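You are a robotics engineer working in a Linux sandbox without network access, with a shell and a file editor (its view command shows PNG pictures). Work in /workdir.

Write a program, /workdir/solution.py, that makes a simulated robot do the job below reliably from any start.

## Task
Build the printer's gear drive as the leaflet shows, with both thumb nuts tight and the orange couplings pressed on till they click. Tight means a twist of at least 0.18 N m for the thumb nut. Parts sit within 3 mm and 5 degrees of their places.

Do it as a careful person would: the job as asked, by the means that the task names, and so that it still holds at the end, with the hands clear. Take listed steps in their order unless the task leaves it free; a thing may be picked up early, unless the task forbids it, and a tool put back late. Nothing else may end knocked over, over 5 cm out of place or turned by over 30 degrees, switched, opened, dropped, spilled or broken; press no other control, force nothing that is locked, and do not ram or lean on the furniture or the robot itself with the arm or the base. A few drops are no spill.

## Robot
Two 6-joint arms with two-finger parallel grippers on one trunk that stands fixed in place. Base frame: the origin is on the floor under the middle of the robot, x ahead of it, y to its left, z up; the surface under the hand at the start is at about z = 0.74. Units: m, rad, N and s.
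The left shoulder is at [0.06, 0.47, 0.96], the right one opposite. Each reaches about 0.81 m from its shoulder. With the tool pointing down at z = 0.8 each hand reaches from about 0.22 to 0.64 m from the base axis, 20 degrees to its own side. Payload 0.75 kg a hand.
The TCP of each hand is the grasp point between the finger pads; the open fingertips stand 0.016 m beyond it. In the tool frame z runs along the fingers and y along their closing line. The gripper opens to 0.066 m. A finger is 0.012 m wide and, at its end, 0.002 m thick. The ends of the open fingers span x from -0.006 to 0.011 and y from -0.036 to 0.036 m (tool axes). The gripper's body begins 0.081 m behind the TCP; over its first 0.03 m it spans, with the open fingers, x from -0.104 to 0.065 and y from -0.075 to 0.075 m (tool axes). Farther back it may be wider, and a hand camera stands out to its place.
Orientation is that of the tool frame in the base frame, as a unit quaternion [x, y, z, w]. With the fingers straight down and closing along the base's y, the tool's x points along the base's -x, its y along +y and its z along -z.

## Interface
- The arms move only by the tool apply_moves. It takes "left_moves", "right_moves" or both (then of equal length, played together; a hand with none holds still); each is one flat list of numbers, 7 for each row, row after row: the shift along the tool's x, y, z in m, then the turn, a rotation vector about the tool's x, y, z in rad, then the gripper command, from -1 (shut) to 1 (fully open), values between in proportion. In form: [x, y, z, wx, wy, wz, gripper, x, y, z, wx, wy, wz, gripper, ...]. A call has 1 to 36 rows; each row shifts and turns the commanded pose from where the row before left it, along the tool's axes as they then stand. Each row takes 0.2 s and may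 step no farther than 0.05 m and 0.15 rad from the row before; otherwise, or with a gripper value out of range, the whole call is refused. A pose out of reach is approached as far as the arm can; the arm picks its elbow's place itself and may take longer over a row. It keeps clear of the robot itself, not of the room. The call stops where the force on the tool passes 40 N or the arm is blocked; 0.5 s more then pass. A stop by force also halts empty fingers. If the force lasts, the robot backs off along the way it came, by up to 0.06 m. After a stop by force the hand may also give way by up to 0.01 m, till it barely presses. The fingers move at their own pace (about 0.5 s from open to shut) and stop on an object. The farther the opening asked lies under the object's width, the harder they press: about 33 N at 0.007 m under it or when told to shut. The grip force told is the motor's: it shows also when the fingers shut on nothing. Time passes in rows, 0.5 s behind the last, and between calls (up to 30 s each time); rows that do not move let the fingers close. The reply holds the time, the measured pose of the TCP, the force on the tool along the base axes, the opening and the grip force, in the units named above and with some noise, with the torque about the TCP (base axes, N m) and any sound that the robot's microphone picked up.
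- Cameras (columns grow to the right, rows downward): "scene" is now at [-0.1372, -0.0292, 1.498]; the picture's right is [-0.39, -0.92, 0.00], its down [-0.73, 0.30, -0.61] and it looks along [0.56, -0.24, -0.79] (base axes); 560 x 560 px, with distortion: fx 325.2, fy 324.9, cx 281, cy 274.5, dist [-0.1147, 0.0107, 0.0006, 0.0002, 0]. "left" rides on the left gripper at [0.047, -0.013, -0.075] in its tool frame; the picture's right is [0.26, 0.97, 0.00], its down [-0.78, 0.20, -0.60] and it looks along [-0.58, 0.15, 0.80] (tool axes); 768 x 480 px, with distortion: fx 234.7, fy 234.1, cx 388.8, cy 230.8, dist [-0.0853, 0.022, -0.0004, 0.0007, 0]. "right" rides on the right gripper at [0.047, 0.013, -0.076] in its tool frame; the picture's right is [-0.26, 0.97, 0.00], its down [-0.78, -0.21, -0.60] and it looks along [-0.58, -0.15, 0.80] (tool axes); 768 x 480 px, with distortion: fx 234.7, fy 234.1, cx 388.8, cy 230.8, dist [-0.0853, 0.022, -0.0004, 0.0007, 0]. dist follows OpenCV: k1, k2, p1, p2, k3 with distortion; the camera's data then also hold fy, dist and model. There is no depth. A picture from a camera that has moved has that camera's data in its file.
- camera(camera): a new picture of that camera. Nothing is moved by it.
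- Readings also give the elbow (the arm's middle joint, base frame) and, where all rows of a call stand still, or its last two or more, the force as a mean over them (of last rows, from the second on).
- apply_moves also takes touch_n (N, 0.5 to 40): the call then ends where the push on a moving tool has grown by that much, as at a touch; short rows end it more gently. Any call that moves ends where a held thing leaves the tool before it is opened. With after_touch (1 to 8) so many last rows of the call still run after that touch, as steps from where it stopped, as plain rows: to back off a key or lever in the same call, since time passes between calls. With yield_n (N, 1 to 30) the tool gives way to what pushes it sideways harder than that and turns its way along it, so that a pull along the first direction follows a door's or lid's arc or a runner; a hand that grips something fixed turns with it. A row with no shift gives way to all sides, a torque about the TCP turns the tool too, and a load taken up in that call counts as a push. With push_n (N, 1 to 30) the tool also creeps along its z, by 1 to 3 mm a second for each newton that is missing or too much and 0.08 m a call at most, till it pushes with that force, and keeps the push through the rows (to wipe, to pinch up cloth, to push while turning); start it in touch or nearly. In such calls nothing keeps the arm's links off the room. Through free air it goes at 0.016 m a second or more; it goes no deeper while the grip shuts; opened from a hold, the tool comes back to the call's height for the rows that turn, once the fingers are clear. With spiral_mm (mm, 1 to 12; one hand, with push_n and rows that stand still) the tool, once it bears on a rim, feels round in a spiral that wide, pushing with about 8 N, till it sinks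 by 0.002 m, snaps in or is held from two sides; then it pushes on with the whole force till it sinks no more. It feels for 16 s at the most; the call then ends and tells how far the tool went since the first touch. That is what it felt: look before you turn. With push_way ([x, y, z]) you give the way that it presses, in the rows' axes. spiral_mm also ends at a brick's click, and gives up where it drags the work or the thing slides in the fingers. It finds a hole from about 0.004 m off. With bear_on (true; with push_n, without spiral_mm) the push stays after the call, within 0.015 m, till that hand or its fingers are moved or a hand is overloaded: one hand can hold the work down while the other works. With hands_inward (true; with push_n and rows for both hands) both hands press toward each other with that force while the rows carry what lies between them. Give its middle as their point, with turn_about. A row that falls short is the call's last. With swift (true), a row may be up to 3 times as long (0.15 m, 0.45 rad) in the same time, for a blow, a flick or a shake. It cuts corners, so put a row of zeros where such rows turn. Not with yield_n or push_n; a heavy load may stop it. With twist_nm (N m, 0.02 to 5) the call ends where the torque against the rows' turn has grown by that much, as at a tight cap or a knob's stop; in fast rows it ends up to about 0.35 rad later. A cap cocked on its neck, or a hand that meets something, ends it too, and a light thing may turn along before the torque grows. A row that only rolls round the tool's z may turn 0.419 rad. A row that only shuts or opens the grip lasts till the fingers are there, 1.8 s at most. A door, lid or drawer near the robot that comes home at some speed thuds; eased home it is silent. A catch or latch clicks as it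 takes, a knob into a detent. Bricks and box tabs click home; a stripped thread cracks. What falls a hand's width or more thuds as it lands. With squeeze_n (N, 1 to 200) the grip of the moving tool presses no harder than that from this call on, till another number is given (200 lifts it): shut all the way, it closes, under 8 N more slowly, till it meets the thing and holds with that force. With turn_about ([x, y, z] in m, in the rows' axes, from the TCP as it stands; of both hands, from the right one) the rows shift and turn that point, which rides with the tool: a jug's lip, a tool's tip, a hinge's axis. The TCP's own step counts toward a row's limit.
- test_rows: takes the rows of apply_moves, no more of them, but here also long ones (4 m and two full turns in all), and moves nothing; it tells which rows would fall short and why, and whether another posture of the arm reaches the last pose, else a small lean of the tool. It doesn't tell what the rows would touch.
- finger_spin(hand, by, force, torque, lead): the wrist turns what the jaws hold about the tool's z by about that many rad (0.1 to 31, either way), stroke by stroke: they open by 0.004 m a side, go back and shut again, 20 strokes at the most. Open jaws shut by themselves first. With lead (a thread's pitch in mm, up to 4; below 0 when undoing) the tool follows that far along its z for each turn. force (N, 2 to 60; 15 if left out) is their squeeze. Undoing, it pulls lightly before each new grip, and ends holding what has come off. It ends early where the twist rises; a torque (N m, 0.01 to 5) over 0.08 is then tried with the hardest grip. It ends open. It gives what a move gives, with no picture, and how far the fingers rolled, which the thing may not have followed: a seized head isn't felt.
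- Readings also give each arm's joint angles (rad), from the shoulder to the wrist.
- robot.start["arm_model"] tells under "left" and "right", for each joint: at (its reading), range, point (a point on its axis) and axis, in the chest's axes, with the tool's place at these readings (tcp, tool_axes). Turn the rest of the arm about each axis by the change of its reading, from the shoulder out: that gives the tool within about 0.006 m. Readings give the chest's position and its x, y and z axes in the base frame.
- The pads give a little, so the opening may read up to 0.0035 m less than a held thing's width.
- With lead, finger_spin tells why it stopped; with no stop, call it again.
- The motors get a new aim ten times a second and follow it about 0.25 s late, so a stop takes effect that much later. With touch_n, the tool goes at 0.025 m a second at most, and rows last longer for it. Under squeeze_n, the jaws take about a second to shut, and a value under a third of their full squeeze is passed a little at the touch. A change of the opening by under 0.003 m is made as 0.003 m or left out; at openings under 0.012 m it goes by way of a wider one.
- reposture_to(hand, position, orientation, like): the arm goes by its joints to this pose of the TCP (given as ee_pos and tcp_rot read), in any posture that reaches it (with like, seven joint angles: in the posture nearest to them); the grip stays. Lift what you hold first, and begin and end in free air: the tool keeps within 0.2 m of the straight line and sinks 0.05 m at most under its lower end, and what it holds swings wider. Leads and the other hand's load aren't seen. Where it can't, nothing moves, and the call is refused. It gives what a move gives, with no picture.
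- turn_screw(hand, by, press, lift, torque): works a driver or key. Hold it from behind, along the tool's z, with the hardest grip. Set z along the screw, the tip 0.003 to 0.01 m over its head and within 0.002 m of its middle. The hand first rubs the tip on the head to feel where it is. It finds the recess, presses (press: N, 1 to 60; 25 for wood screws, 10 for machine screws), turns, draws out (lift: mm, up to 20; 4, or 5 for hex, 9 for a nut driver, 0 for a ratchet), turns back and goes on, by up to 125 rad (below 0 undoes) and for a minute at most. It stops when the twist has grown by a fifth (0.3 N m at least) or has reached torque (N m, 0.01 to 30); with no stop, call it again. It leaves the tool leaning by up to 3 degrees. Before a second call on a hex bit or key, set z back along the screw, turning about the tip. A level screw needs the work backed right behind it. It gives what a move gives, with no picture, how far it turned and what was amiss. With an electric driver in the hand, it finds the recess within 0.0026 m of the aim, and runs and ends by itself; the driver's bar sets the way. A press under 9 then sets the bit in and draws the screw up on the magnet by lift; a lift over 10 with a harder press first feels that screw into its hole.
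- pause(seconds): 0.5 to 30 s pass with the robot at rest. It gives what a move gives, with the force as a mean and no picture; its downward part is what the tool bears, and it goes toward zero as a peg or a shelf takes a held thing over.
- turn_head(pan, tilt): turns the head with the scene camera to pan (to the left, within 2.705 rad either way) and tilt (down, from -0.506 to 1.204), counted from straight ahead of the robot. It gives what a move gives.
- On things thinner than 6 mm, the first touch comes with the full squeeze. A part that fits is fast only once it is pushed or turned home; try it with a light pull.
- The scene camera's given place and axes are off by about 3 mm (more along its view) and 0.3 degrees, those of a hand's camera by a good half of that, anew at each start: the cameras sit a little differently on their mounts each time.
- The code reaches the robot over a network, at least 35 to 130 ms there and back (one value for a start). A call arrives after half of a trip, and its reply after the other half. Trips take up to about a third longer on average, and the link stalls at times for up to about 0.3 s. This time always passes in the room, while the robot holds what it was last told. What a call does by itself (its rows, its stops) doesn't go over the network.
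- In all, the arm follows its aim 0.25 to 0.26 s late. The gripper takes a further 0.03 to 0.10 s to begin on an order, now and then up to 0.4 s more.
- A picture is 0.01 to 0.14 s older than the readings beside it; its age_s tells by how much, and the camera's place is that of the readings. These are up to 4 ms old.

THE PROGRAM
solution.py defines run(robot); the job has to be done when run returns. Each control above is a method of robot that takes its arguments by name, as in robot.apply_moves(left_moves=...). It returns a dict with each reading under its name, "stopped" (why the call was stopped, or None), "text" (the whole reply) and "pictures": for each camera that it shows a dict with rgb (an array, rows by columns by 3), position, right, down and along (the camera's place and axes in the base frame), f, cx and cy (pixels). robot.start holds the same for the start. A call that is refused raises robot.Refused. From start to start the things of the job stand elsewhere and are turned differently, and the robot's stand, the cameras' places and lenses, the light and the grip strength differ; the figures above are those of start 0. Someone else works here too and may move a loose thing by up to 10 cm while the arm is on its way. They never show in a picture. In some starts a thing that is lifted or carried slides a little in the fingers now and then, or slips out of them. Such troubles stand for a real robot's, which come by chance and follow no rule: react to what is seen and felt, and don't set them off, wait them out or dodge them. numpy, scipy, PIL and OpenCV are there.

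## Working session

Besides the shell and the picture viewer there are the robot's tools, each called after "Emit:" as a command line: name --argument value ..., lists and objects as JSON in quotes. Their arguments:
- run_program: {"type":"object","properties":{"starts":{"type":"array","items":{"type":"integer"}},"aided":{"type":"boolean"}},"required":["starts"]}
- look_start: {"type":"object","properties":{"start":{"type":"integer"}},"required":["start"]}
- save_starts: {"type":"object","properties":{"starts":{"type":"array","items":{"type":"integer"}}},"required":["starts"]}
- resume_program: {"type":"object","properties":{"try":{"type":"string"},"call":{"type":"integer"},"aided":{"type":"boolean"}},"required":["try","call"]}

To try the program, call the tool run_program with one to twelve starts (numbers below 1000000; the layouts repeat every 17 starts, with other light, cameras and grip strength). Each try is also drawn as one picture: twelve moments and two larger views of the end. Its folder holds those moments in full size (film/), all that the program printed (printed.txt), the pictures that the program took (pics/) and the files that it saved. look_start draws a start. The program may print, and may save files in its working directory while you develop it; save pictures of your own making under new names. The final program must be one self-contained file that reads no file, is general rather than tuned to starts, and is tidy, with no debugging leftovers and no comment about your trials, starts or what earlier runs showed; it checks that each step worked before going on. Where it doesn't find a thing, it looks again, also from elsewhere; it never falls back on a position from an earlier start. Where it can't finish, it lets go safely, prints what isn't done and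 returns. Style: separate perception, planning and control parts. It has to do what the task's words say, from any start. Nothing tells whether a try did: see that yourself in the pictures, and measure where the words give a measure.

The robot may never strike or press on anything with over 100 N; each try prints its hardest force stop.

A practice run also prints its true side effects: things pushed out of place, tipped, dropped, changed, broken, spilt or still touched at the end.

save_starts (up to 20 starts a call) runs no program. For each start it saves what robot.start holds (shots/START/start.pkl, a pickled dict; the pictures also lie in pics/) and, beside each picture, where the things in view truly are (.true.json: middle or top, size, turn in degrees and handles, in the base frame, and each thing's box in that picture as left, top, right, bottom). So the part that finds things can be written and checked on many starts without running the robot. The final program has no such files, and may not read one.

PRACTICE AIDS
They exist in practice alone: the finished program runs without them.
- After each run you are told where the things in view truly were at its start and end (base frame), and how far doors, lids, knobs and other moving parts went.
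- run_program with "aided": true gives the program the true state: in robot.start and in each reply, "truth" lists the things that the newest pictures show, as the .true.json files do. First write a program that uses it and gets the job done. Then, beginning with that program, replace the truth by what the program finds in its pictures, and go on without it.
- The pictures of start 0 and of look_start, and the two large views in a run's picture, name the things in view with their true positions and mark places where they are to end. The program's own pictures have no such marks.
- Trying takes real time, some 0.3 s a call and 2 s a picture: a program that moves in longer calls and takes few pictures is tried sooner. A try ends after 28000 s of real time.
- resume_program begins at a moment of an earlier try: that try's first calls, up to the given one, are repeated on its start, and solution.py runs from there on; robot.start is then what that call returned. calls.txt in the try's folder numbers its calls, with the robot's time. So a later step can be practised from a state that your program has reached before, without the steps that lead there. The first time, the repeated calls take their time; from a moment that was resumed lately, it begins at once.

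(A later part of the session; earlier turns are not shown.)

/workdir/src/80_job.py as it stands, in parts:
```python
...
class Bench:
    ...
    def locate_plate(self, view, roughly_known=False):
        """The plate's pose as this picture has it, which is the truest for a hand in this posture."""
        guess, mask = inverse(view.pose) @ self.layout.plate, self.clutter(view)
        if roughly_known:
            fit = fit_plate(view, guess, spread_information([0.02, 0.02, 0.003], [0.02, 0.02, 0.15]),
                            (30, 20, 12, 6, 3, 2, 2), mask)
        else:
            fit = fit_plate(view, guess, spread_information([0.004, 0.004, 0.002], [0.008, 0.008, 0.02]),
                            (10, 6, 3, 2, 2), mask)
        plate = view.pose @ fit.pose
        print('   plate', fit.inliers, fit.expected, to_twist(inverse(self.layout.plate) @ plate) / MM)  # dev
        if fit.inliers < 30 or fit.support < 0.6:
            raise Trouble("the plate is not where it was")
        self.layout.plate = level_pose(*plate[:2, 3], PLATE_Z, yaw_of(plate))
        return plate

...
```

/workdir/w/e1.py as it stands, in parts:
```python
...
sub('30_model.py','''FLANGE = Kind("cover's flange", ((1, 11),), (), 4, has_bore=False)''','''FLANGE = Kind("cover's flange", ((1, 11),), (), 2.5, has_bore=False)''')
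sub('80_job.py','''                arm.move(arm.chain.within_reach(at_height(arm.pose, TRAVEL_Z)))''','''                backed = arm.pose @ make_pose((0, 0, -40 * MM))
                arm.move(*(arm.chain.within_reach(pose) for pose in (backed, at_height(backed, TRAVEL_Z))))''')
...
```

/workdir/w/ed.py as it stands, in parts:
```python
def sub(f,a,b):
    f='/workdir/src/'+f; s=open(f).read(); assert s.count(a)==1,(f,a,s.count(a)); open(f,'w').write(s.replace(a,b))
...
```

```bash
cd /workdir; cat src/85_steps*
```

```text
class Assembly(Bench):
    """The leaflet's steps."""

    ATTEMPTS = 8
    # Where a part is aimed at its pin, try after try, in mm in the plate's frame.
    AIMS = ((0, 0), (0, 0), (0, 0.8), (0, -0.8), (0.8, 0), (-0.8, 0))
    # The wrist's strokes on a nut, in rad either side of its middle.
    STROKE_START, STROKE_END, MOST_STROKES = 2.9, 2.5, 20
    FAST_PACE, SLOW_PACE = 0.41, 0.17
    HOLDING_DOWN, RUBBING = 8.0, 4.0
    # The twist is read with the wrist's friction in it, so this lies well over the 0.18 N m that are asked for.
    TIGHT_TWIST = 0.31

    def __init__(self, robot):
        super().__init__(robot)
        self.stiff, self.clicked = set(), set()

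    # ---- bringing the plate within reach

    def place_plate(self):
        """Slides the plate, if need be, to where the right hand gets at all of it."""
        plan = plan_slide(self.chains, self.layout)
        if plan is None:
            raise Trouble("there is no room to slide the plate within reach")
        lane, in_way = plan
        if not lane:
            return
        print(' slide', (lane[-1] - self.layout.plate)[:2, 3] / MM, [p.kind.name for p in in_way])  # dev
        for part in in_way:
            self.bring_near(part, lane)
        for _ in range(8):
            self.drag_plate(lane[-1])
            miss = pose_error(lane[-1], self.layout.plate)
            print(' slid', miss / MM)  # dev
            if np.linalg.norm(miss[:2]) < 10 * MM:
                break
        if not plate_in_reach(self.chains["right"], self.layout.plate, LEAST_SPARE_REACH):
            raise Trouble("the plate did not follow the hand")

    def regain_plate(self):
        """Slides the plate back if it has been pushed out of reach, as long as its handle is free."""
        if (self.layout.filled and COUPLING_SEATS[0] not in self.layout.filled
                and not plate_in_reach(self.chains["right"], self.layout.plate, 0)):
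            self.place_plate()

    def drag_plate(self, goal):
        """Slides the plate by one of its pins, a stretch of the way to the goal."""
        arm, layout = self.use("right"), self.layout
        drag = plan_drag(arm.chain, layout, goal)
        if drag is None:
            raise Trouble("the plate is out of reach")
        print('   by', drag)  # dev
        arm.travel(raised(drag.stance.on(HANDLE, transform(layout.plate, drag.foot)), 45 * MM), rest=2,
                   opening=HANDLE.grip_width + APPROACH_PLAY)
        pin = transform(self.locate_plate(arm.look()), drag.foot)
        self.close_on(arm, HANDLE, drag.stance.on(HANDLE, pin))
        start, count = arm.pose, int(np.ceil(np.linalg.norm(drag.shift) / (12 * MM)))
        for share in np.r_[1:count + 1, count] / count:
            arm.move(shifted(start, share * drag.shift), step=6 * MM)
            print('   drag', pose_error(shifted(start, share * drag.shift), arm.pose) / MM, arm.force, (arm.aim - arm.told.pose(arm.joints))[:3, 3] / MM)  # dev
        layout.plate = shifted(turn_about(pin, UP * drag.turn) @ layout.plate, (arm.pose - start)[:3, 3] * [1, 1, 0])
        arm.ease()
        arm.set_opening(HANDLE.grip_width + APPROACH_PLAY)
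        arm.move(raised(arm.pose, 70 * MM), rest=2)
        self.locate_plate(arm.look(), roughly_known=True)

    # ---- round parts onto their pins

    def stance_at(self, seat):
        stance = seat_stance(self.chains["right"], self.layout, seat)
        if stance is None:
            raise Trouble(f"the place of the {seat.name} is out of reach")
        return stance

    def engage(self, seat, depth, least):
        """Threads the held part onto its pin, by that depth or at least the least one.

        Gives the frame of the pin's top, and the hand's heading."""
        hold, arm = self.hold, self.hold.arm
        heading = self.stance_at(seat).heading
        self.offered = seat
        top = make_pose(np.r_[seat.place, seat.pin_top] * MM)
        arm.travel(raised(hold.tool_at(self.layout.plate @ top, heading), 24 * MM))
        for number, aim in enumerate(self.AIMS):
            arm.move(raised(hold.tool_at(self.layout.plate @ top, heading), 14 * MM), rest=2)
            view = arm.look()
            self.check_hold(view)
            pin = self.locate_plate(view) @ top
            if number == 0 and least < 3 * MM:
                self.feel_length(pin, heading)
            aimed = pin @ make_pose(np.r_[aim, 0] * MM)
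            arm.move(raised(hold.tool_at(aimed, heading), 8 * MM))
            reached = hold.lower(aimed, -depth)
            print('   engage', hold.offset_from(pin) / MM, arm.force)  # dev
            if reached < -least:
                return pin, heading
            dev_look(self, top)  # dev
            arm.ease()
            arm.move(raised(arm.pose, 14 * MM + depth))
        raise Trouble(f"the {seat.name} did not find its pin")

    def feel_length(self, pin, heading):
        """Finds how far the held part stands out of the fingers, by touching the pin with the face beside its bore.

        A picture only tells on which line of sight it lies."""
        hold, arm = self.hold, self.hold.arm
        beside = shifted(pin, hand_axes(heading)[:, 1] * (BORE_RADIUS + hold.kind.stack[0][0]) / 2)
        arm.move(raised(hold.tool_at(beside, heading), 8 * MM))
        excess = hold.lower(beside, -7 * MM)
        print('   feel', hold.offset_from(beside) / MM, arm.force)  # dev
        if abs(excess) > 5 * MM:
            raise Trouble(f"the {hold.kind.name} did not touch its pin")
        sight = transform(hold.pose, UP * hold.kind.height / 2) - arm.calibration.mount[:3, 3]
        hold.pose = shifted(hold.pose, sight / sight[2] * excess)
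        arm.ease()
        arm.move(raised(arm.pose, 12 * MM))

    def check_hold(self, view):
        hold = self.hold
        expected = inverse(hold.arm.calibration.mount) @ hold.pose
        fit = fit_held(view, hold.kind, expected)
        slip = np.linalg.norm(fit.pose[:3, 3] - expected[:3, 3])
        print('   hold', fit.inliers, fit.expected, (hold.arm.calibration.mount @ fit.pose - hold.pose)[:3, 3] / MM, hold.arm.opening / MM)  # dev
        if fit.support < 0.3 or slip > 0.8 * MM:
            raise Trouble(f"the {hold.kind.name} has slid in the fingers")

    def inspect(self, seat):
        """Looks at a seat from above. Gives the plate's pose as seen from there if a part is on the pin, else None."""
        arm, kind = self.use("right"), seat.kind
        grip = self.stance_at(seat).on(kind, (self.layout.plate @ seat.pose)[:3, 3])
        for height in (30 * MM, 60 * MM):
            arm.travel(raised(grip, kind.height - kind.tip_height * MM + height), rest=2,
                       opening=kind.grip_width + APPROACH_PLAY)
            view = arm.look()
            plate = self.locate_plate(view)
            filled = seat_is_filled(view, plate, seat)
            if filled is not None:
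                return plate if filled else None
        raise Trouble(f"the place of the {seat.name} cannot be seen")

    def left_on(self, seat):
        """Like inspect, for a step that is begun anew: its part may have stayed on the pin."""
        missing = not any(part.kind is seat.kind for part in self.layout.parts)
        return self.inspect(seat) if missing or seat is self.offered else None

    def confirm(self, seat):
        if self.inspect(seat) is None:
            raise Trouble(f"the {seat.name} is not on its pin")
        self.layout.filled.append(seat)

    def set_on_pin(self, seat):
        """A spacer or a gear: down its pin, turning it to and fro where its teeth meet others."""
        if self.left_on(seat) is not None:
            return self.confirm(seat)
        self.fetch(seat.kind)
        hold, arm = self.hold, self.hold.arm
        pin, heading = self.engage(seat, 8 * MM, 4.5 * MM)
        bottom = (seat.foot - seat.pin_top) * MM
        for level in np.linspace(-8 * MM, bottom + 0.5 * MM, int(-bottom / (7 * MM)) + 1)[1:]:
            arm.move(raised(hold.tool_at(pin, heading), level), step=3 * MM)
            print('   down', level / MM, hold.offset_from(pin) / MM, arm.force)  # dev
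            for turn in (0.12, -0.12, 0.25, -0.25, 0.12, -0.12):
                if hold.offset_from(pin)[2] < level + 2.5 * MM:
                    break
                arm.move(raised(hold.tool_at(pin, heading + turn), hold.offset_from(pin)[2] - MM))
                print('   mesh', turn, hold.offset_from(pin) / MM, arm.force, arm.twist)  # dev
            if hold.offset_from(pin)[2] > level + 2.5 * MM:
                raise Trouble(f"the {seat.name} does not go down its pin")
        self.let_go(RELEASE_PLAY)
        self.confirm(seat)

    # ---- the cover

    def put_on_cover(self):
        if not self.layout.covered:
            self.fetch_cover()
            self.lay_cover()
        for number in range(4):
            arm = self.use("right")
            grip = seated_grip(arm.chain, self.layout.plate)
            arm.travel(arm.chain.within_reach(raised(grip, 75 * MM)), rest=2, opening=FULL_OPENING)
            view = arm.look()
            seat = self.locate_plate(view) @ COVER_SEAT
            miss = to_twist(inverse(seat) @ self.locate_cover(view, seat, 2 * MM, 0.02, (6, 3, 2, 2)))
            lift = miss[2] + abs(miss[4]) * STUDS[1][0] * MM
            if lift < (1.5 * MM if number < 3 else 3 * MM):
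                return
            self.close_on(arm, COVER, seated_grip(arm.chain, raised(seat @ inverse(COVER_SEAT), miss[2])))
            self.hold = Hold(arm, COVER, inverse(arm.pose) @ seat, None)
            self.rub_cover_home(seat)
        raise Trouble("the cover does not lie on its spacers")

    def rub_cover_home(self, seat):
        """Presses the cover down while urging it to all sides, lest it stays on the pins' shoulders. Then lets go."""
        arm, middle = self.hold.arm, seat[:3, 3]
        arm.bear_down(middle, self.HOLDING_DOWN)
        print('   loaded', to_twist(inverse(seat) @ arm.pose @ self.hold.pose) / MM, arm.force)  # dev
        for way in circle(8)[[2, 0, 1, 3]] @ seat[:3, :3].T:
            arm.push(middle, self.RUBBING * way, -self.RUBBING * way, 0 * way)
            print('   rubbed', to_twist(inverse(seat) @ arm.pose @ self.hold.pose) / MM, arm.force)  # dev
            if arm.force[2] < self.HOLDING_DOWN - 2:
                arm.bear_down(middle, self.HOLDING_DOWN)
        arm.ease()
        self.let_go(FULL_OPENING)

    def lay_cover(self):
        """Lowers the held cover over the pins, presses it down and lets go."""
        hold, arm = self.hold, self.hold.arm

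        def over(plate, height, aside=0.0):
            return plate @ COVER_SEAT @ make_pose((0, aside, height)) @ inverse(hold.pose)

        camera_side = np.sign((inverse(hold.pose) @ arm.calibration.mount)[1, 3])
        for _ in range(3):
            arm.travel(over(self.layout.plate, 30 * MM, -camera_side * 50 * MM), rest=2)
            view = arm.look()
            self.check_cover_hold(view)
            plate = self.locate_plate(view)
            arm.move(over(plate, 24 * MM), step=0.02, rest=2)
            view = arm.look()
            self.check_cover_hold(view)
            dev_plate(self, view, plate)  # dev
            seat = plate @ COVER_SEAT
            for height in np.array([19, 17, 16, 15]) * MM:
                arm.move(over(plate, height))
                print('   over', to_twist(inverse(seat) @ arm.pose @ hold.pose) / MM)  # dev
                if height < 18 * MM and np.linalg.norm(hold.offset_from(seat)[:2]) < 0.6 * MM:
                    break
            if all(self.work_cover_down(seat, level * MM) for level in (6, 0)):
                break
            dev_look(self, COVER_SEAT)  # dev
            arm.move(raised(arm.pose, 30 * MM), step=0.01)
        else:
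            raise Trouble("the cover did not find the pins")
        self.layout.covered, hold.refuge = True, None
        self.rub_cover_home(seat)

    def work_cover_down(self, seat, level):
        """Lowers the cover to that height over its seat, rubbing it about where it stands on a pin."""
        hold, arm = self.hold, self.hold.arm
        rubs = [(0, 0, 0), (0, 2, 0), (0, -2, 0), (2, 0, 0), (-2, 0, 0), (0, 0, 1), (0, 0, -1),
                (2, 2, 0), (-2, -2, 0), (2, -2, 0), (-2, 2, 0)]
        for number, (x, y, yaw) in enumerate(rubs):
            height = hold.offset_from(seat)[2] - 0.5 * MM if number else level
            arm.move(seat @ level_pose(x * MM, y * MM, height, yaw * DEG) @ inverse(hold.pose), step=3 * MM)
            print('   lower', level / MM, to_twist(inverse(seat) @ arm.pose @ hold.pose) / MM, arm.force)  # dev
            if hold.offset_from(seat)[2] < level + 3 * MM:
                return True
        return False

    # ---- the thumb nuts

    def screw_on_next(self):
        """The left nut comes first: the plate turns a little with the last twist, and that takes its left end away."""
        seats = [seat for seat in NUT_SEATS if seat not in self.layout.filled]
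        self.screw_on(max(seats, key=lambda seat: (self.layout.plate @ seat.pose)[1, 3]))

    def screw_on(self, seat):
        """Starts a nut on its stud, and runs it down with strokes of the wrist till it is tight."""
        arm, plate = self.use("right"), self.left_on(seat)
        if plate is None:
            self.fetch(NUT)
            stud, _ = self.engage(seat, 5 * MM, 1.5 * MM)
            self.hold.refuge = None
            rest = raised(stud, (seat.foot - seat.pin_top) * MM)
            to_go = self.hold.offset_from(rest)[2]
        else:
            rest, to_go = plate @ seat.pose, 2 * MM
            self.close_on(arm, NUT, self.stance_at(seat).on(NUT, rest[:3, 3] + UP * to_go))
            self.hold = Hold(arm, NUT, inverse(arm.pose) @ raised(rest, to_go), None)
            arm.ease()
        for stroke in range(self.MOST_STROKES):
            begin, pace = arm.joints[5], self.FAST_PACE if to_go > 2.5 * MM else self.SLOW_PACE
            resisted = arm.roll(self.STROKE_END - begin, pace, THREAD_PITCH, twist_nm=0.1)
            to_go = max(to_go - (arm.joints[5] - begin) / (2 * np.pi) * THREAD_PITCH, 0)
            print('   stroke', to_go / MM, self.hold.offset_from(rest) / MM, arm.force, arm.twist, arm.opening / MM, bool(resisted))  # dev
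            if resisted or stroke == 0:
                arm.ease()
            self.wind_back()
            if resisted:
                rest = raised(self.locate_nut(raised(rest, to_go)), -to_go)
                self.regrip_nut(raised(rest, to_go), PAD_MIDDLE_X)
                if self.nip_nut():
                    break
                self.wind_back()
            self.regrip_nut(raised(rest, to_go), NUT.grip_x)
        else:
            raise Trouble(f"the {seat.name} did not become tight")
        if to_go > 3 * MM:
            raise Trouble(f"the {seat.name} did not run down its thread")
        self.let_go(APPROACH_PLAY)
        self.confirm(seat)

    def wind_back(self):
        arm = self.hold.arm
        arm.set_opening(NUT.grip_width + APPROACH_PLAY)
        arm.roll(-self.STROKE_START - arm.joints[5])
        arm.note_sag()

    def locate_nut(self, guess):
        """The frame of the nut between the open fingers. The light plate wanders while the nut is run down."""
        view = self.hold.arm.look()
        fit = fit_bush(view, inverse(view.pose) @ guess)
        print('   bush', fit.inliers, fit.expected, (view.pose @ fit.pose - guess)[:3, 3] / MM)  # dev
        if fit.support < 0.5:
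            raise Trouble("the nut is not on its stud")
        return view.pose @ fit.pose

    def regrip_nut(self, nut, grip_x):
        """Shuts the fingers on the nut that stands at that frame, with its axis at that x of the tool, in mm."""
        arm = self.hold.arm
        held = np.array([grip_x * MM, 0, FINGERTIP_Z + (NUT.tip_height + 1) * MM])
        for share in ((1, 1, 0.7), (1, 1, 0)):
            miss = nut[:3, 3] - transform(arm.pose, held)
            print('   regrip', miss / MM)  # dev
            if np.abs(miss * share).max() > MM:
                arm.nudge(miss * share)
        dev_nut(self, nut)  # dev
        arm.set_opening(0)
        self.hold.pose = inverse(arm.pose) @ nut
        if abs(arm.opening + PAD_GIVE - NUT.grip_width) > 4 * MM:
            raise Trouble("the nut came off its stud")

    def nip_nut(self):
        """Turns on in small steps while the twist lasts, holding the light plate down. Tells if the nut is tight."""
        arm, twists, tight = self.hold.arm, [], False
        while not tight and len(twists) < 16 and (len(twists) < 5 or max(twists[-2:]) > 0.15):
            arm.roll(0.035)
            twists.append(arm.twist)
            print('   nip', arm.joints[5], arm.twist, arm.opening / MM, arm.force)  # dev
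            tight = sum(twists[-4:]) / 4 > self.TIGHT_TWIST
            if arm.opening + PAD_GIVE < NUT.grip_width - 2.5 * MM:
                break
            if twists[-1] > 0.15 and arm.force[2] < self.HOLDING_DOWN:
                arm.push(arm.pose[:3, 3], -4 * UP)
        arm.ease()
        return tight

    # ---- the couplings

    def press_on(self, seat):
        """Presses a coupling onto its shaft till it clicks. One that is too stiff for the grip is pressed from above."""
        if seat not in self.clicked and self.left_on(seat) is None:
            self.fetch(COUPLING)
            shaft, _ = self.engage(seat, 5 * MM, 1.3 * MM)
            self.press_till_click(seat, shaft[:3, 3], 26)
            if seat not in self.clicked and seat not in self.stiff:
                self.stiff.add(seat)
                raise Trouble(f"the {seat.name} did not click")
            self.let_go(RELEASE_PLAY)
        if seat not in self.clicked:
            self.press_from_above(seat)
        self.confirm(seat)

    def press_from_above(self, seat):
        arm, plate = self.use("right"), self.inspect(seat)
        if plate is None:
            raise Trouble(f"the {seat.name} is not on its shaft")
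        top = raised(plate @ seat.pose, COUPLING.height)
        arm.move(raised(self.stance_at(seat).on(COUPLING, top[:3, 3]), 12 * MM), opening=0, rest=3)
        arm.lower(np.array([COUPLING.grip_x * MM, 0, FINGERTIP_Z]), top, 0)
        self.press_till_click(seat, top[:3, 3], 34)
        arm.move(raised(arm.pose, 20 * MM))
        if seat not in self.clicked:
            raise Trouble(f"the {seat.name} did not click")

    def press_till_click(self, seat, point, most_force):
        arm = self.arms["right"]
        before = arm.clicks
        try:
            for _ in range(14):
                arm.push(point, -3.5 * UP)
                print('   press', (arm.pose[:3, 3] - point) / MM, arm.force, arm.clicks)  # dev
                if arm.clicks > before or arm.force[2] > most_force:
                    break
            arm.ease()
        finally:
            if arm.clicks > before:
                self.clicked.add(seat)
                if self.hold:
                    self.hold.refuge = None

    # ---- the whole

    def attempt(self, name, step, *arguments):
        """Runs a step. After trouble it frees the hands, looks the table over again and begins the step anew."""
        self.just_mapped = False
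        for number in range(self.ATTEMPTS):
            try:
                if number or self.layout is None:
                    self.free_hands()
                    self.survey(max(number - 1, 0))
                    dev_layout(self)  # dev
                    self.regain_plate()
                print(name, self.arms['right'].reading['clock'])  # dev
                return step(*arguments)
            except Trouble as trouble:
                print(f"{name}: {trouble}")
                print("TROUBLE", self.arms["right"].reading["clock"])  # dev
        raise Trouble(f"{name} failed {self.ATTEMPTS} times")

    def withdraw(self):
        """Lets go of everything and takes both hands clear of the work."""
        for action in [self.free_hands] + [arm.park for arm in self.arms.values()]:
            try:
                action()
            except Trouble as trouble:
                print(f"clearing the hands: {trouble}")

    def steps(self):
        return ([("bringing the plate within reach", self.place_plate)]
                + [(seat.name, self.set_on_pin, seat) for seat in PINNED_SEATS]
                + [("cover", self.put_on_cover)]
                + [("left thumb nut", self.screw_on_next), ("right thumb nut", self.screw_on_next)]
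                + [(seat.name, self.press_on, seat) for seat in COUPLING_SEATS])


def run(robot):
    assembly = Assembly(robot)
    steps = assembly.steps()
    steps = dev_resume(assembly, robot, steps)  # dev
    try:
        while steps:
            dev_mark(assembly, steps)  # dev
            assembly.attempt(*steps[0])
            del steps[0]
    except Trouble as trouble:
        print(f"Stopped: {trouble}. Not done: {'; '.join(step[0] for step in steps)}.")
    assembly.withdraw()
    dev_mark(assembly, steps)  # dev
```

```bash
cd /workdir; cat src/50_parts* src/42_sheets* src/10_head*
```

```text
# ---- the round parts

def tint_distance(tint, other, spread=TINT_SPREAD):
    return np.linalg.norm((tint - np.asarray(other)) / spread, axis=-1)


def stack_solids(kind, pose):
    return [transform(pose, np.vstack([circle(12) * 1.04 * radius + UP * z for z in (low, top)]))
            for radius, low, top in kind.stack]


def behind_stack(stack, eye, points):
    """Which of the sight lines from the eye through the points meet one of the cylinders."""
    rays = points - eye
    met = np.zeros(len(points), bool)
    for radius, low, top in stack:
        first, last = (eye[:2] + rays[:, :2] * ((z - eye[2]) / rays[:, 2])[:, None] for z in (top, low))
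        run = last - first
        share = np.clip(-(first * run).sum(axis=1) / ((run * run).sum(axis=1) + 1e-12), 0, 1)
        met |= np.linalg.norm(first + share[:, None] * run, axis=1) < radius
    return met


def stack_outline(stack, pose):
    """The outline of stacked cylinders against their background, seen from the camera's origin."""
    eye = inverse(pose)[:3, 3]
    points, tangents, outward = [], [], []
    for radius, low, top in stack:
        ring = circle(int(24 + radius / MM * 2))
        for z in (low, top):
            points.append(ring * radius + UP * z)
            tangents.append(np.cross(UP, ring))
            outward.append(ring)
        if np.hypot(*eye[:2]) > radius:
            for side in (-1, 1):
                angle = np.arctan2(eye[1], eye[0]) + side * np.arccos(radius / np.hypot(*eye[:2]))
                heights = np.arange(low + MM, top, 2 * MM)[:, None]
                outward.append(np.tile([np.cos(angle), np.sin(angle), 0], (len(heights), 1)))
                points.append(outward[-1] * radius + UP * heights)
                tangents.append(np.tile(UP, (len(heights), 1)))
    points, tangents, outward = (np.vstack(rows) for rows in (points, tangents, outward))
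    free = ~behind_stack(stack, eye, points + 0.1 * MM * outward)
    return points[free], tangents[free], outward[free]


def bore_outline(kind):
    ring = circle(24)
    return ring * BORE_RADIUS + UP * kind.height, np.cross(UP, ring), -ring


STANDING = spread_information([30 * MM, 30 * MM, 0.01 * MM], 1e-4)


def fit_silhouette(view, image, kind, guess, reaches, mask=None):
    """Fits a standing part to an image that is high where it is, and then to the picture's own edges."""
    def outline(pose):
        return stack_outline(kind.stack, pose)

    rough = fit_outline(view, image, outline, guess, STANDING, reaches, 0.2, mask, 1.0)
    return fit_outline(view, view.smooth, outline, rough.pose, STANDING, (2, 2), 8, mask, 0.5, guess)


def fit_bore(view, kind, guess, reaches):
    return fit_outline(view, view.smooth.sum(axis=2), lambda pose: bore_outline(kind), guess, STANDING,
                       reaches, 12, swell=1.0)


def fit_bush(view, guess, reaches=(16, 8, 3, 2)):
    """A nut, by the rim of its brass bush."""
    ring = circle(24)
    outline = ring * BUSH_RADIUS + UP * NUT.height, np.cross(UP, ring), ring
    return fit_outline(view, view.smooth[..., 0] - view.smooth[..., 2], lambda pose: outline, guess, STANDING,
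                       reaches, 6, swell=1.0)


def fit_held(view, kind, guess):
    """A part between the fingers, by what shows against any background: its bush, its bore, or else its colour."""
    if kind is NUT:
        return fit_bush(view, guess, (4, 3, 2, 2))
    if kind.has_bore:
        return fit_bore(view, kind, guess, (3, 2, 2))
    return fit_outline(view, view.tint[..., 0] - view.tint[..., 1], lambda pose: stack_outline(kind.stack, pose),
                       guess, STANDING, (3, 2, 2), 0.3, swell=1.0)


@dataclass(eq=False)
class Part:
    """A round part that stands on the mat."""
    kind: Kind
    place: np.ndarray
    weight: float = 0.0

    @property
    def pose(self):
        return level_pose(*self.place, TABLE_Z)


def match_blob(view, kind, pixels, inside):
    """Puts a part where its outline covers a blob best. Gives its place and the share of overlap."""
    eye = view.pose[:3, 3]
    ground = view.on_level(pixels, TABLE_Z)
    middle = view.on_level(pixels[inside].mean(axis=0), TABLE_Z + kind.height / 3)[0]
    place = np.r_[middle[:2], TABLE_Z]
    for _ in range(3):
        covered = behind_stack(kind.stack, eye - place, ground - place)
        if not covered.any():
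            return place[:2], 0.0
        place = place + ground[inside].mean(axis=0) - ground[covered].mean(axis=0)
    return place[:2], (covered & inside).sum() / (covered | inside).sum()


def sight_parts(view, solids):
    """The parts that stand free on the mat in a picture. What lies behind the solids is left out."""
    hidden = view.hidden | view.mask_of(solids)
    edge = ndimage.binary_dilation(hidden, border_value=1)
    labels, _ = ndimage.label(ndimage.binary_fill_holes((view.off_mat > 0.6) & ~hidden))
    parts = []
    for number, window in enumerate(ndimage.find_objects(labels), 1):
        size = max(side.stop - side.start for side in window)
        if not 6 <= size <= 220:
            continue
        window = tuple(slice(max(side.start - size // 3, 0), side.stop + size // 3, 1 + size // 40) for side in window)
        blob, seen = labels[window] == number, ~hidden[window]
        core = ndimage.binary_erosion(blob, iterations=1 + (size > 20))
        if not core.any() or (blob & edge[window]).sum() > 0.4 * np.sqrt(blob.sum()):
            continue
        rows, columns = np.indices(blob.shape)
        pixels = (np.dstack([columns, rows]) * window[0].step + [window[1].start, window[0].start])[seen]
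        sight = view.on_level(pixels[blob[seen]].mean(axis=0), TABLE_Z)[0] - view.pose[:3, 3]
        if np.hypot(*sight[:2]) > -1.8 * sight[2]:
            continue
        tint = np.median(view.tint[window][core], axis=0)
        blob = ndimage.binary_fill_holes(blob & (view.tint[window][..., :2] @ tint[:2] > 0.4 * tint[:2] @ tint[:2]))
        options = []
        for kind in KINDS:
            strangeness = tint_distance(tint, kind.tint)
            if strangeness < 4.5 and blob[seen].any():
                place, overlap = match_blob(view, kind, pixels, blob[seen])
                options.append(Part(kind, place, overlap - 0.5 - 0.012 * strangeness ** 2))
        best = max(options, key=lambda part: part.weight, default=None)
        if best and best.weight > 0:
            best.weight *= min(1.0, 0.25 / np.linalg.norm(sight)) ** 2
            parts.append(best)
    return parts


def merge_sightings(sightings):
    """One part for each place where some were seen, of the kind that most of the weight speaks for."""
    parts, rest = [], sorted(sightings, key=lambda part: -part.weight)
    while rest:
        group = [part for part in rest if np.linalg.norm(part.place - rest[0].place) < 16 * MM]
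        rest = [part for part in rest if part not in group]
        kind = max(KINDS, key=lambda kind: sum(part.weight for part in group if part.kind is kind))
        places, weights = zip(*[(part.place, part.weight) for part in group if part.kind is kind])
        parts.append(Part(kind, np.average(places, axis=0, weights=weights), sum(weights)))
    return sorted(parts, key=lambda part: -part.weight)


def likeness(view, kind):
    """From 0 to 1 for each pixel: how well its colour suits that kind of part, in light or shade."""
    return np.clip(1.6 - 0.4 * tint_distance(view.tint, kind.tint, TINT_SPREAD * (1.2, 1.2, 1.8)), 0, 1) * view.off_mat


def search_by_colour(views, kind, solids, allowed):
    """Looks for a part that does not stand free, as a patch of its colour and size in the allowed cells."""
    layers = np.array([from_above(view, likeness(view, kind), TABLE_Z + kind.waist, view.mask_of(solids))
                       for view in views])
    count = np.isfinite(layers).sum(axis=0)
    evidence = np.nansum(layers, axis=0) / np.maximum(count, 2)
    reach = int(kind.radius / GRID_STEP) + 6
    distance = np.hypot(*np.mgrid[-reach:reach + 1, -reach:reach + 1]) * GRID_STEP - kind.radius
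    inside, ring = distance < -MM, (distance > 6 * MM) & (distance < 16 * MM)
    scores = cv2.filter2D(evidence, -1, inside / inside.sum() - ring / ring.sum(), borderType=cv2.BORDER_CONSTANT)
    cell = np.unravel_index((scores * allowed).argmax(), scores.shape)
    print('   search', kind.name, GRID[cell] / MM, scores[cell])  # dev
    return Part(kind, GRID[cell].copy()) if scores[cell] * allowed[cell] > 0.42 else None


def locate_part(view, part, solids):
    """The exact place of a part in a close picture, or None if it doesn't stand about where it is thought to."""
    kind = part.kind
    near = [seen.place for seen in sight_parts(view, solids)
            if seen.kind is kind and np.linalg.norm(seen.place - part.place) < 20 * MM]
    guess, mask = level_pose(*(near[0] if near else part.place), TABLE_Z), view.mask_of(solids)
    image = view.off_mat if near else likeness(view, kind)
    fit = fit_silhouette(view, image, kind, inverse(view.pose) @ guess, (12, 6, 3, 2), mask)
    place = (view.pose @ fit.pose)[:2, 3]
    body = view.silhouette(stack_solids(kind, fit.pose)) & ~view.hidden & ~mask
    if fit.inliers < 12 or not body.any() or np.linalg.norm(place - guess[:2, 3]) > 10 * MM:
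        return None
    filled, tint = view.off_mat[body].mean(), np.median(view.tint[body], axis=0)
    top = fit_bore(view, kind, fit.pose, (3, 2, 2)) if kind.has_bore else fit
    print('   locate', len(near), fit.inliers, fit.expected, top.inliers, top.expected, filled, tint_distance(tint, kind.tint), (guess[:2, 3] - part.place) / MM, (place - guess[:2, 3]) / MM, (top.pose - fit.pose)[:3, 3] / MM)  # dev
    upright = top.support > 0.6 and np.linalg.norm((top.pose - fit.pose)[:3, 3]) < 2.5 * MM
    return place if upright and filled > 0.65 and tint_distance(tint, kind.tint) < 4.5 else None


def seat_is_filled(view, plate, seat):
    """Whether a part is on its pin, or None if the picture doesn't show the place.

    Most parts are told by their colour, the white gear by its rim and the grey nut by its brass bush."""
    kind, pose = seat.kind, plate @ seat.pose
    radii, z, colour = np.array([kind.grip_width / 2 + BORE_RADIUS + MM]) / 2, kind.height, kind.tint
    if kind is WHITE:
        radii, z = kind.radius + np.arange(-5, 2) * MM, kind.stack[0][2]
    elif kind is NUT:
        pose = view.pose @ fit_bush(view, inverse(view.pose) @ pose).pose
        radii, colour = np.array([BORE_RADIUS + BUSH_RADIUS]) / 2, BRASS_TINT
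    pixels = view.pixels_of(transform(pose, circle(60)[:, None] * radii[:, None] + UP * z))
    in_sight = ~view.blocked(pixels).any(axis=1)
    if in_sight.mean() < 0.4:
        return None
    tints = view.sample(view.tint, pixels[in_sight])
    if kind is WHITE:
        return np.median(np.ptp(tints[..., 2], axis=1)) > 0.18
    tint = np.median(tints, axis=(0, 1))
    print('   seat', tint, tint_distance(tint, colour), tint_distance(tint, METAL_TINT))  # dev
    return tint_distance(tint, colour) < tint_distance(tint, METAL_TINT)


def seen_bare(views, part):
    """Whether some picture shows the bare mat where the part stood."""
    points = transform(part.pose, circle(6) * 0.6 * part.kind.radius + UP * 4 * MM)
    for view in views:
        pixels = view.pixels_of(points)
        if not view.blocked(pixels).any() and view.sample(view.off_mat, pixels).mean() < 0.3:
            return True
    return False


def mat_is_bare(view, points, solids):
    """Whether a picture shows nothing but the mat, and the solids, at these points."""
    pixels = view.pixels_of(points)
    covered = view.sample(view.off_mat, pixels[~view.blocked(pixels, view.mask_of(solids, 4))]) > 0.6
    print('   bare', len(pixels), len(covered), covered.sum())  # dev
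    return covered.sum() < 6


def bare_cells(views, solids):
    """For each cell of the grid: in how many pictures it is seen, and whether any shows the bare mat there."""
    layers = np.array([from_above(view, view.off_mat, TABLE_Z, view.mask_of(solids, 4)) for view in views])
    return np.isfinite(layers).sum(axis=0), (layers < 0.5).any(axis=0)


def mat_extent(views, solids):
    """The least and the greatest x and y of the mat. It begins at the table's front edge."""
    count, bare = bare_cells(views, solids)
    rows, columns = (np.flatnonzero(bare.sum(axis=axis) > 0.4 * np.maximum((count > 0).sum(axis=axis), 40))
                     for axis in (1, 0))
    if not rows.size or not columns.size:
        raise Trouble("the mat is not in sight")
    return GRID[rows[[0, -1]], columns[[0, -1]]]


def foreign_cells(views, solids):
    """The cells of the grid where something stands that is neither the mat nor one of the solids."""
    count, bare = bare_cells(views, solids)
    return ndimage.binary_opening((count >= 2) & ~bare, np.ones((5, 5)))
# ---- the plate and the cover

GRID_STEP = 4 * MM
GRID = np.dstack(np.meshgrid(np.arange(0.10, 0.86, GRID_STEP), np.arange(-0.90, 0.48, GRID_STEP), indexing="ij"))


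def from_above(view, image, z, mask=None):
    """The image's value at each cell of the grid at that height, and nan where the cell isn't well seen."""
    points = np.dstack([GRID, np.full(GRID.shape[:2], z)])
    pixels, sight = view.pixels_of(points), points - view.pose[:3, 3]
    seen = ~view.blocked(pixels, mask) & (np.hypot(sight[..., 0], sight[..., 1]) < -2.2 * sight[..., 2])
    return np.where(seen, view.sample(image, pixels, 0), np.nan)


def find_sheet(views, half, z, avoid=None):
    """The rough pose of a level rectangle with mat all round it, up to half a turn, or None."""
    layers = np.array([from_above(view, view.off_mat, z) for view in views])
    evidence = np.nansum(2 * layers - 1, axis=0) / np.maximum(np.isfinite(layers).sum(axis=0), 1)
    if avoid is not None:
        evidence[avoid] = np.minimum(evidence[avoid], 0)
    reach = int(np.hypot(*half) / GRID_STEP) + 6
    cells = np.dstack(np.mgrid[-reach:reach + 1, -reach:reach + 1]) * GRID_STEP
    best_score, best = 1.05, None
    for yaw in np.arange(0, np.pi, 3 * DEG):
        beyond = (np.abs(cells @ rotation(UP * yaw)[:2, :2]) - half).max(axis=2)
        inside, ring = beyond < -2 * MM, (beyond > 4 * MM) & (beyond < 18 * MM)
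        scores = cv2.filter2D(evidence, -1, inside / inside.sum() - ring / ring.sum(), borderType=cv2.BORDER_CONSTANT)
        cell = np.unravel_index(scores.argmax(), scores.shape)
        if scores[cell] > best_score:
            best_score, best = scores[cell], level_pose(*GRID[cell], z, yaw)
    return best


def turned_to_mark(views, pose, mark):
    """The pose, or the one half a turn from it, whichever has something yellow at the mark. None if unclear."""
    poses = [pose, pose @ level_pose(0, 0, 0, np.pi)]
    patch = mark + np.vstack([circle(8) * 2.5 * MM, circle(8) * 4.5 * MM])
    yellowness = []
    for option in poses:
        seen = [(view, view.pixels_of(transform(option, patch))) for view in views]
        values = [-view.sample(view.tint[..., 1], pixels).mean() for view, pixels in seen
                  if not view.blocked(pixels).any()]
        yellowness.append(np.median(values) if values else 0.0)
    return poses[int(np.argmax(yellowness))] if abs(yellowness[0] - yellowness[1]) > 0.12 else None


def rectangle_outline(half, step=2 * MM):
    points, outward = [], []
    for axis in (0, 1):
        for side in (-1, 1):
            for place in np.arange(step - half[1 - axis], half[1 - axis] - step / 2, step):
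                point, normal = np.array([place, place, 0.0]), np.zeros(3)
                point[axis], normal[axis] = side * half[axis], side
                points.append(point)
                outward.append(normal)
    return np.array(points), np.cross(UP, outward), np.array(outward)


def cover_outline():
    """The edges of the cover's ends, where it has no flanges, and the rims of its holes."""
    points, _, outward = rectangle_outline(COVER_HALF)
    ends = np.abs(points[:, 0]) > FLANGE_HALF_LENGTH + 15 * MM
    ring = circle(14)
    points = np.vstack([points[ends]] + [np.r_[seat.place, 0] * MM + ring * 3.8 * MM for seat in PINNED_SEATS])
    outward = np.vstack([outward[ends]] + [-ring] * len(PINNED_SEATS))
    return points, np.cross(UP, outward), outward


PLATE_OUTLINE = rectangle_outline(PLATE_HALF)
COVER_OUTLINE = cover_outline()


def fit_plate(view, guess, prior_information, reaches, mask=None):
    """The plate's pose in the camera's frame. Its bare metal stands out from the mat by its red."""
    return fit_outline(view, view.smooth[..., 0], lambda pose: PLATE_OUTLINE, guess, prior_information,
                       reaches, 6, mask)


def fit_cover(view, guess, prior_information, reaches, mask=None):
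    return fit_outline(view, view.smooth[..., 0], lambda pose: COVER_OUTLINE, guess, prior_information,
                       reaches, 6, mask, swell=0.5)


def sheet_solid(pose, half, low, top):
    return transform(pose, box_corners((-half[0], half[0]), (-half[1], half[1]), (low, top)))


def cover_solids(pose):
    return [sheet_solid(pose, COVER_HALF, -COVER_THICKNESS, 0),
            sheet_solid(pose, (FLANGE_HALF_LENGTH, COVER_HALF[1]), 0, FLANGE_HEIGHT)]


def sheet_distance(pose, half, points):
    """How far level points lie outside a rectangle; below zero inside it."""
    beyond = np.abs((points[..., :2] - pose[:2, 3]) @ pose[:2, :2]) - half
    return np.linalg.norm(np.maximum(beyond, 0), axis=-1) + np.minimum(beyond.max(axis=-1), 0)
"""Assembles the printer's gear drive as its leaflet shows.

The file has five parts: geometry helpers, the models of the work and the hand,
perception, planning and control. The job itself, step by step, is at the end.
"""
from copy import copy
from dataclasses import dataclass, field, replace
from functools import cached_property

import cv2
import numpy as np
from scipy import ndimage
from scipy.optimize import least_squares
from scipy.spatial.transform import Rotation

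MM = 0.001
DEG = np.pi / 180
UP = np.array([0.0, 0.0, 1.0])


class Trouble(Exception):
    """A step did not work out; the message says what was seen or felt."""
```

```bash
cd /workdir/w; python3 - <<'E'
from ed import *
sub('80_job.py','if fit.inliers < 30 or fit.support < 0.6:','if fit.inliers < 30 or fit.support < 0.5:')
sub('50_parts.py','upright and filled > 0.65','upright and filled > 0.58')
E
cd /workdir; python3 w/build.py; grep -n "x_fault\|FAULT\|fault" solution.py | head; grep -n "0.58\|support < 0.5" solution.py; cat w/build.py
```

```text
881:        best = max(options, key=lambda part: part.weight, default=None)
1013:    foreign: np.ndarray = field(default_factory=lambda: np.ones(GRID.shape[:2]))  # the distance to other things
1014:    misses: list = field(default_factory=list)  # parts that were not there on a close look
1265:    return min(drags, default=None, key=lambda drag: (not has_room(drag.stance),
1371:    return min(options, default=None, key=lambda option: abs(option.take.lean) / DEG + 12 * (option.side == "left")
1409:    return min([shift for shift in shifts if in_the_open(shift)][:60], key=cost, default=np.zeros(3))
2468:        p=robot.start['pictures']; q=p.get('right') or p.get('left'); p.setdefault('left',q); p.setdefault('right',q)
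936:    return place if upright and filled > 0.58 and tint_distance(tint, kind.tint) < 4.5 else None
1809:        if fit.inliers < 30 or fit.support < 0.5:
2301:        if fit.support < 0.5:
"""build.py final | build.py [resume=RUN:CALL] [last=N] [extra files]"""
import glob,sys,pickle,base64,zlib,re
text='\n\n\n'.join(open(f).read().strip('\n') for f in sorted(glob.glob('/workdir/src/*.py')))+'\n'
clean=''.join(l for l in text.splitlines(True) if not l.rstrip().endswith('# dev'))
open('/workdir/w/lib.py','w').write(clean); open('/workdir/w/libd.py','w').write(text)
opt=dict(a.split('=') for a in sys.argv[1:] if '=' in a); files=[a for a in sys.argv[1:] if a.endswith('.py')]
if 'final' in sys.argv: out=clean
else:
    blob=''
    if 'resume' in opt:
        r,c=opt['resume'].split(':'); blob=base64.b64encode(zlib.compress(pickle.load(open(f'/workdir/runs/{r}/marks.pkl','rb'))[int(c)])).decode()
    out=text+f'\n\nRESUME={blob!r}\nLAST={opt.get("last",None)}\n'+open('/workdir/w/devtail.py').read()+''.join('\n\n'+open(f).read() for f in files)
open('/workdir/solution.py','w').write(out); compile(out,'solution.py','exec')
```

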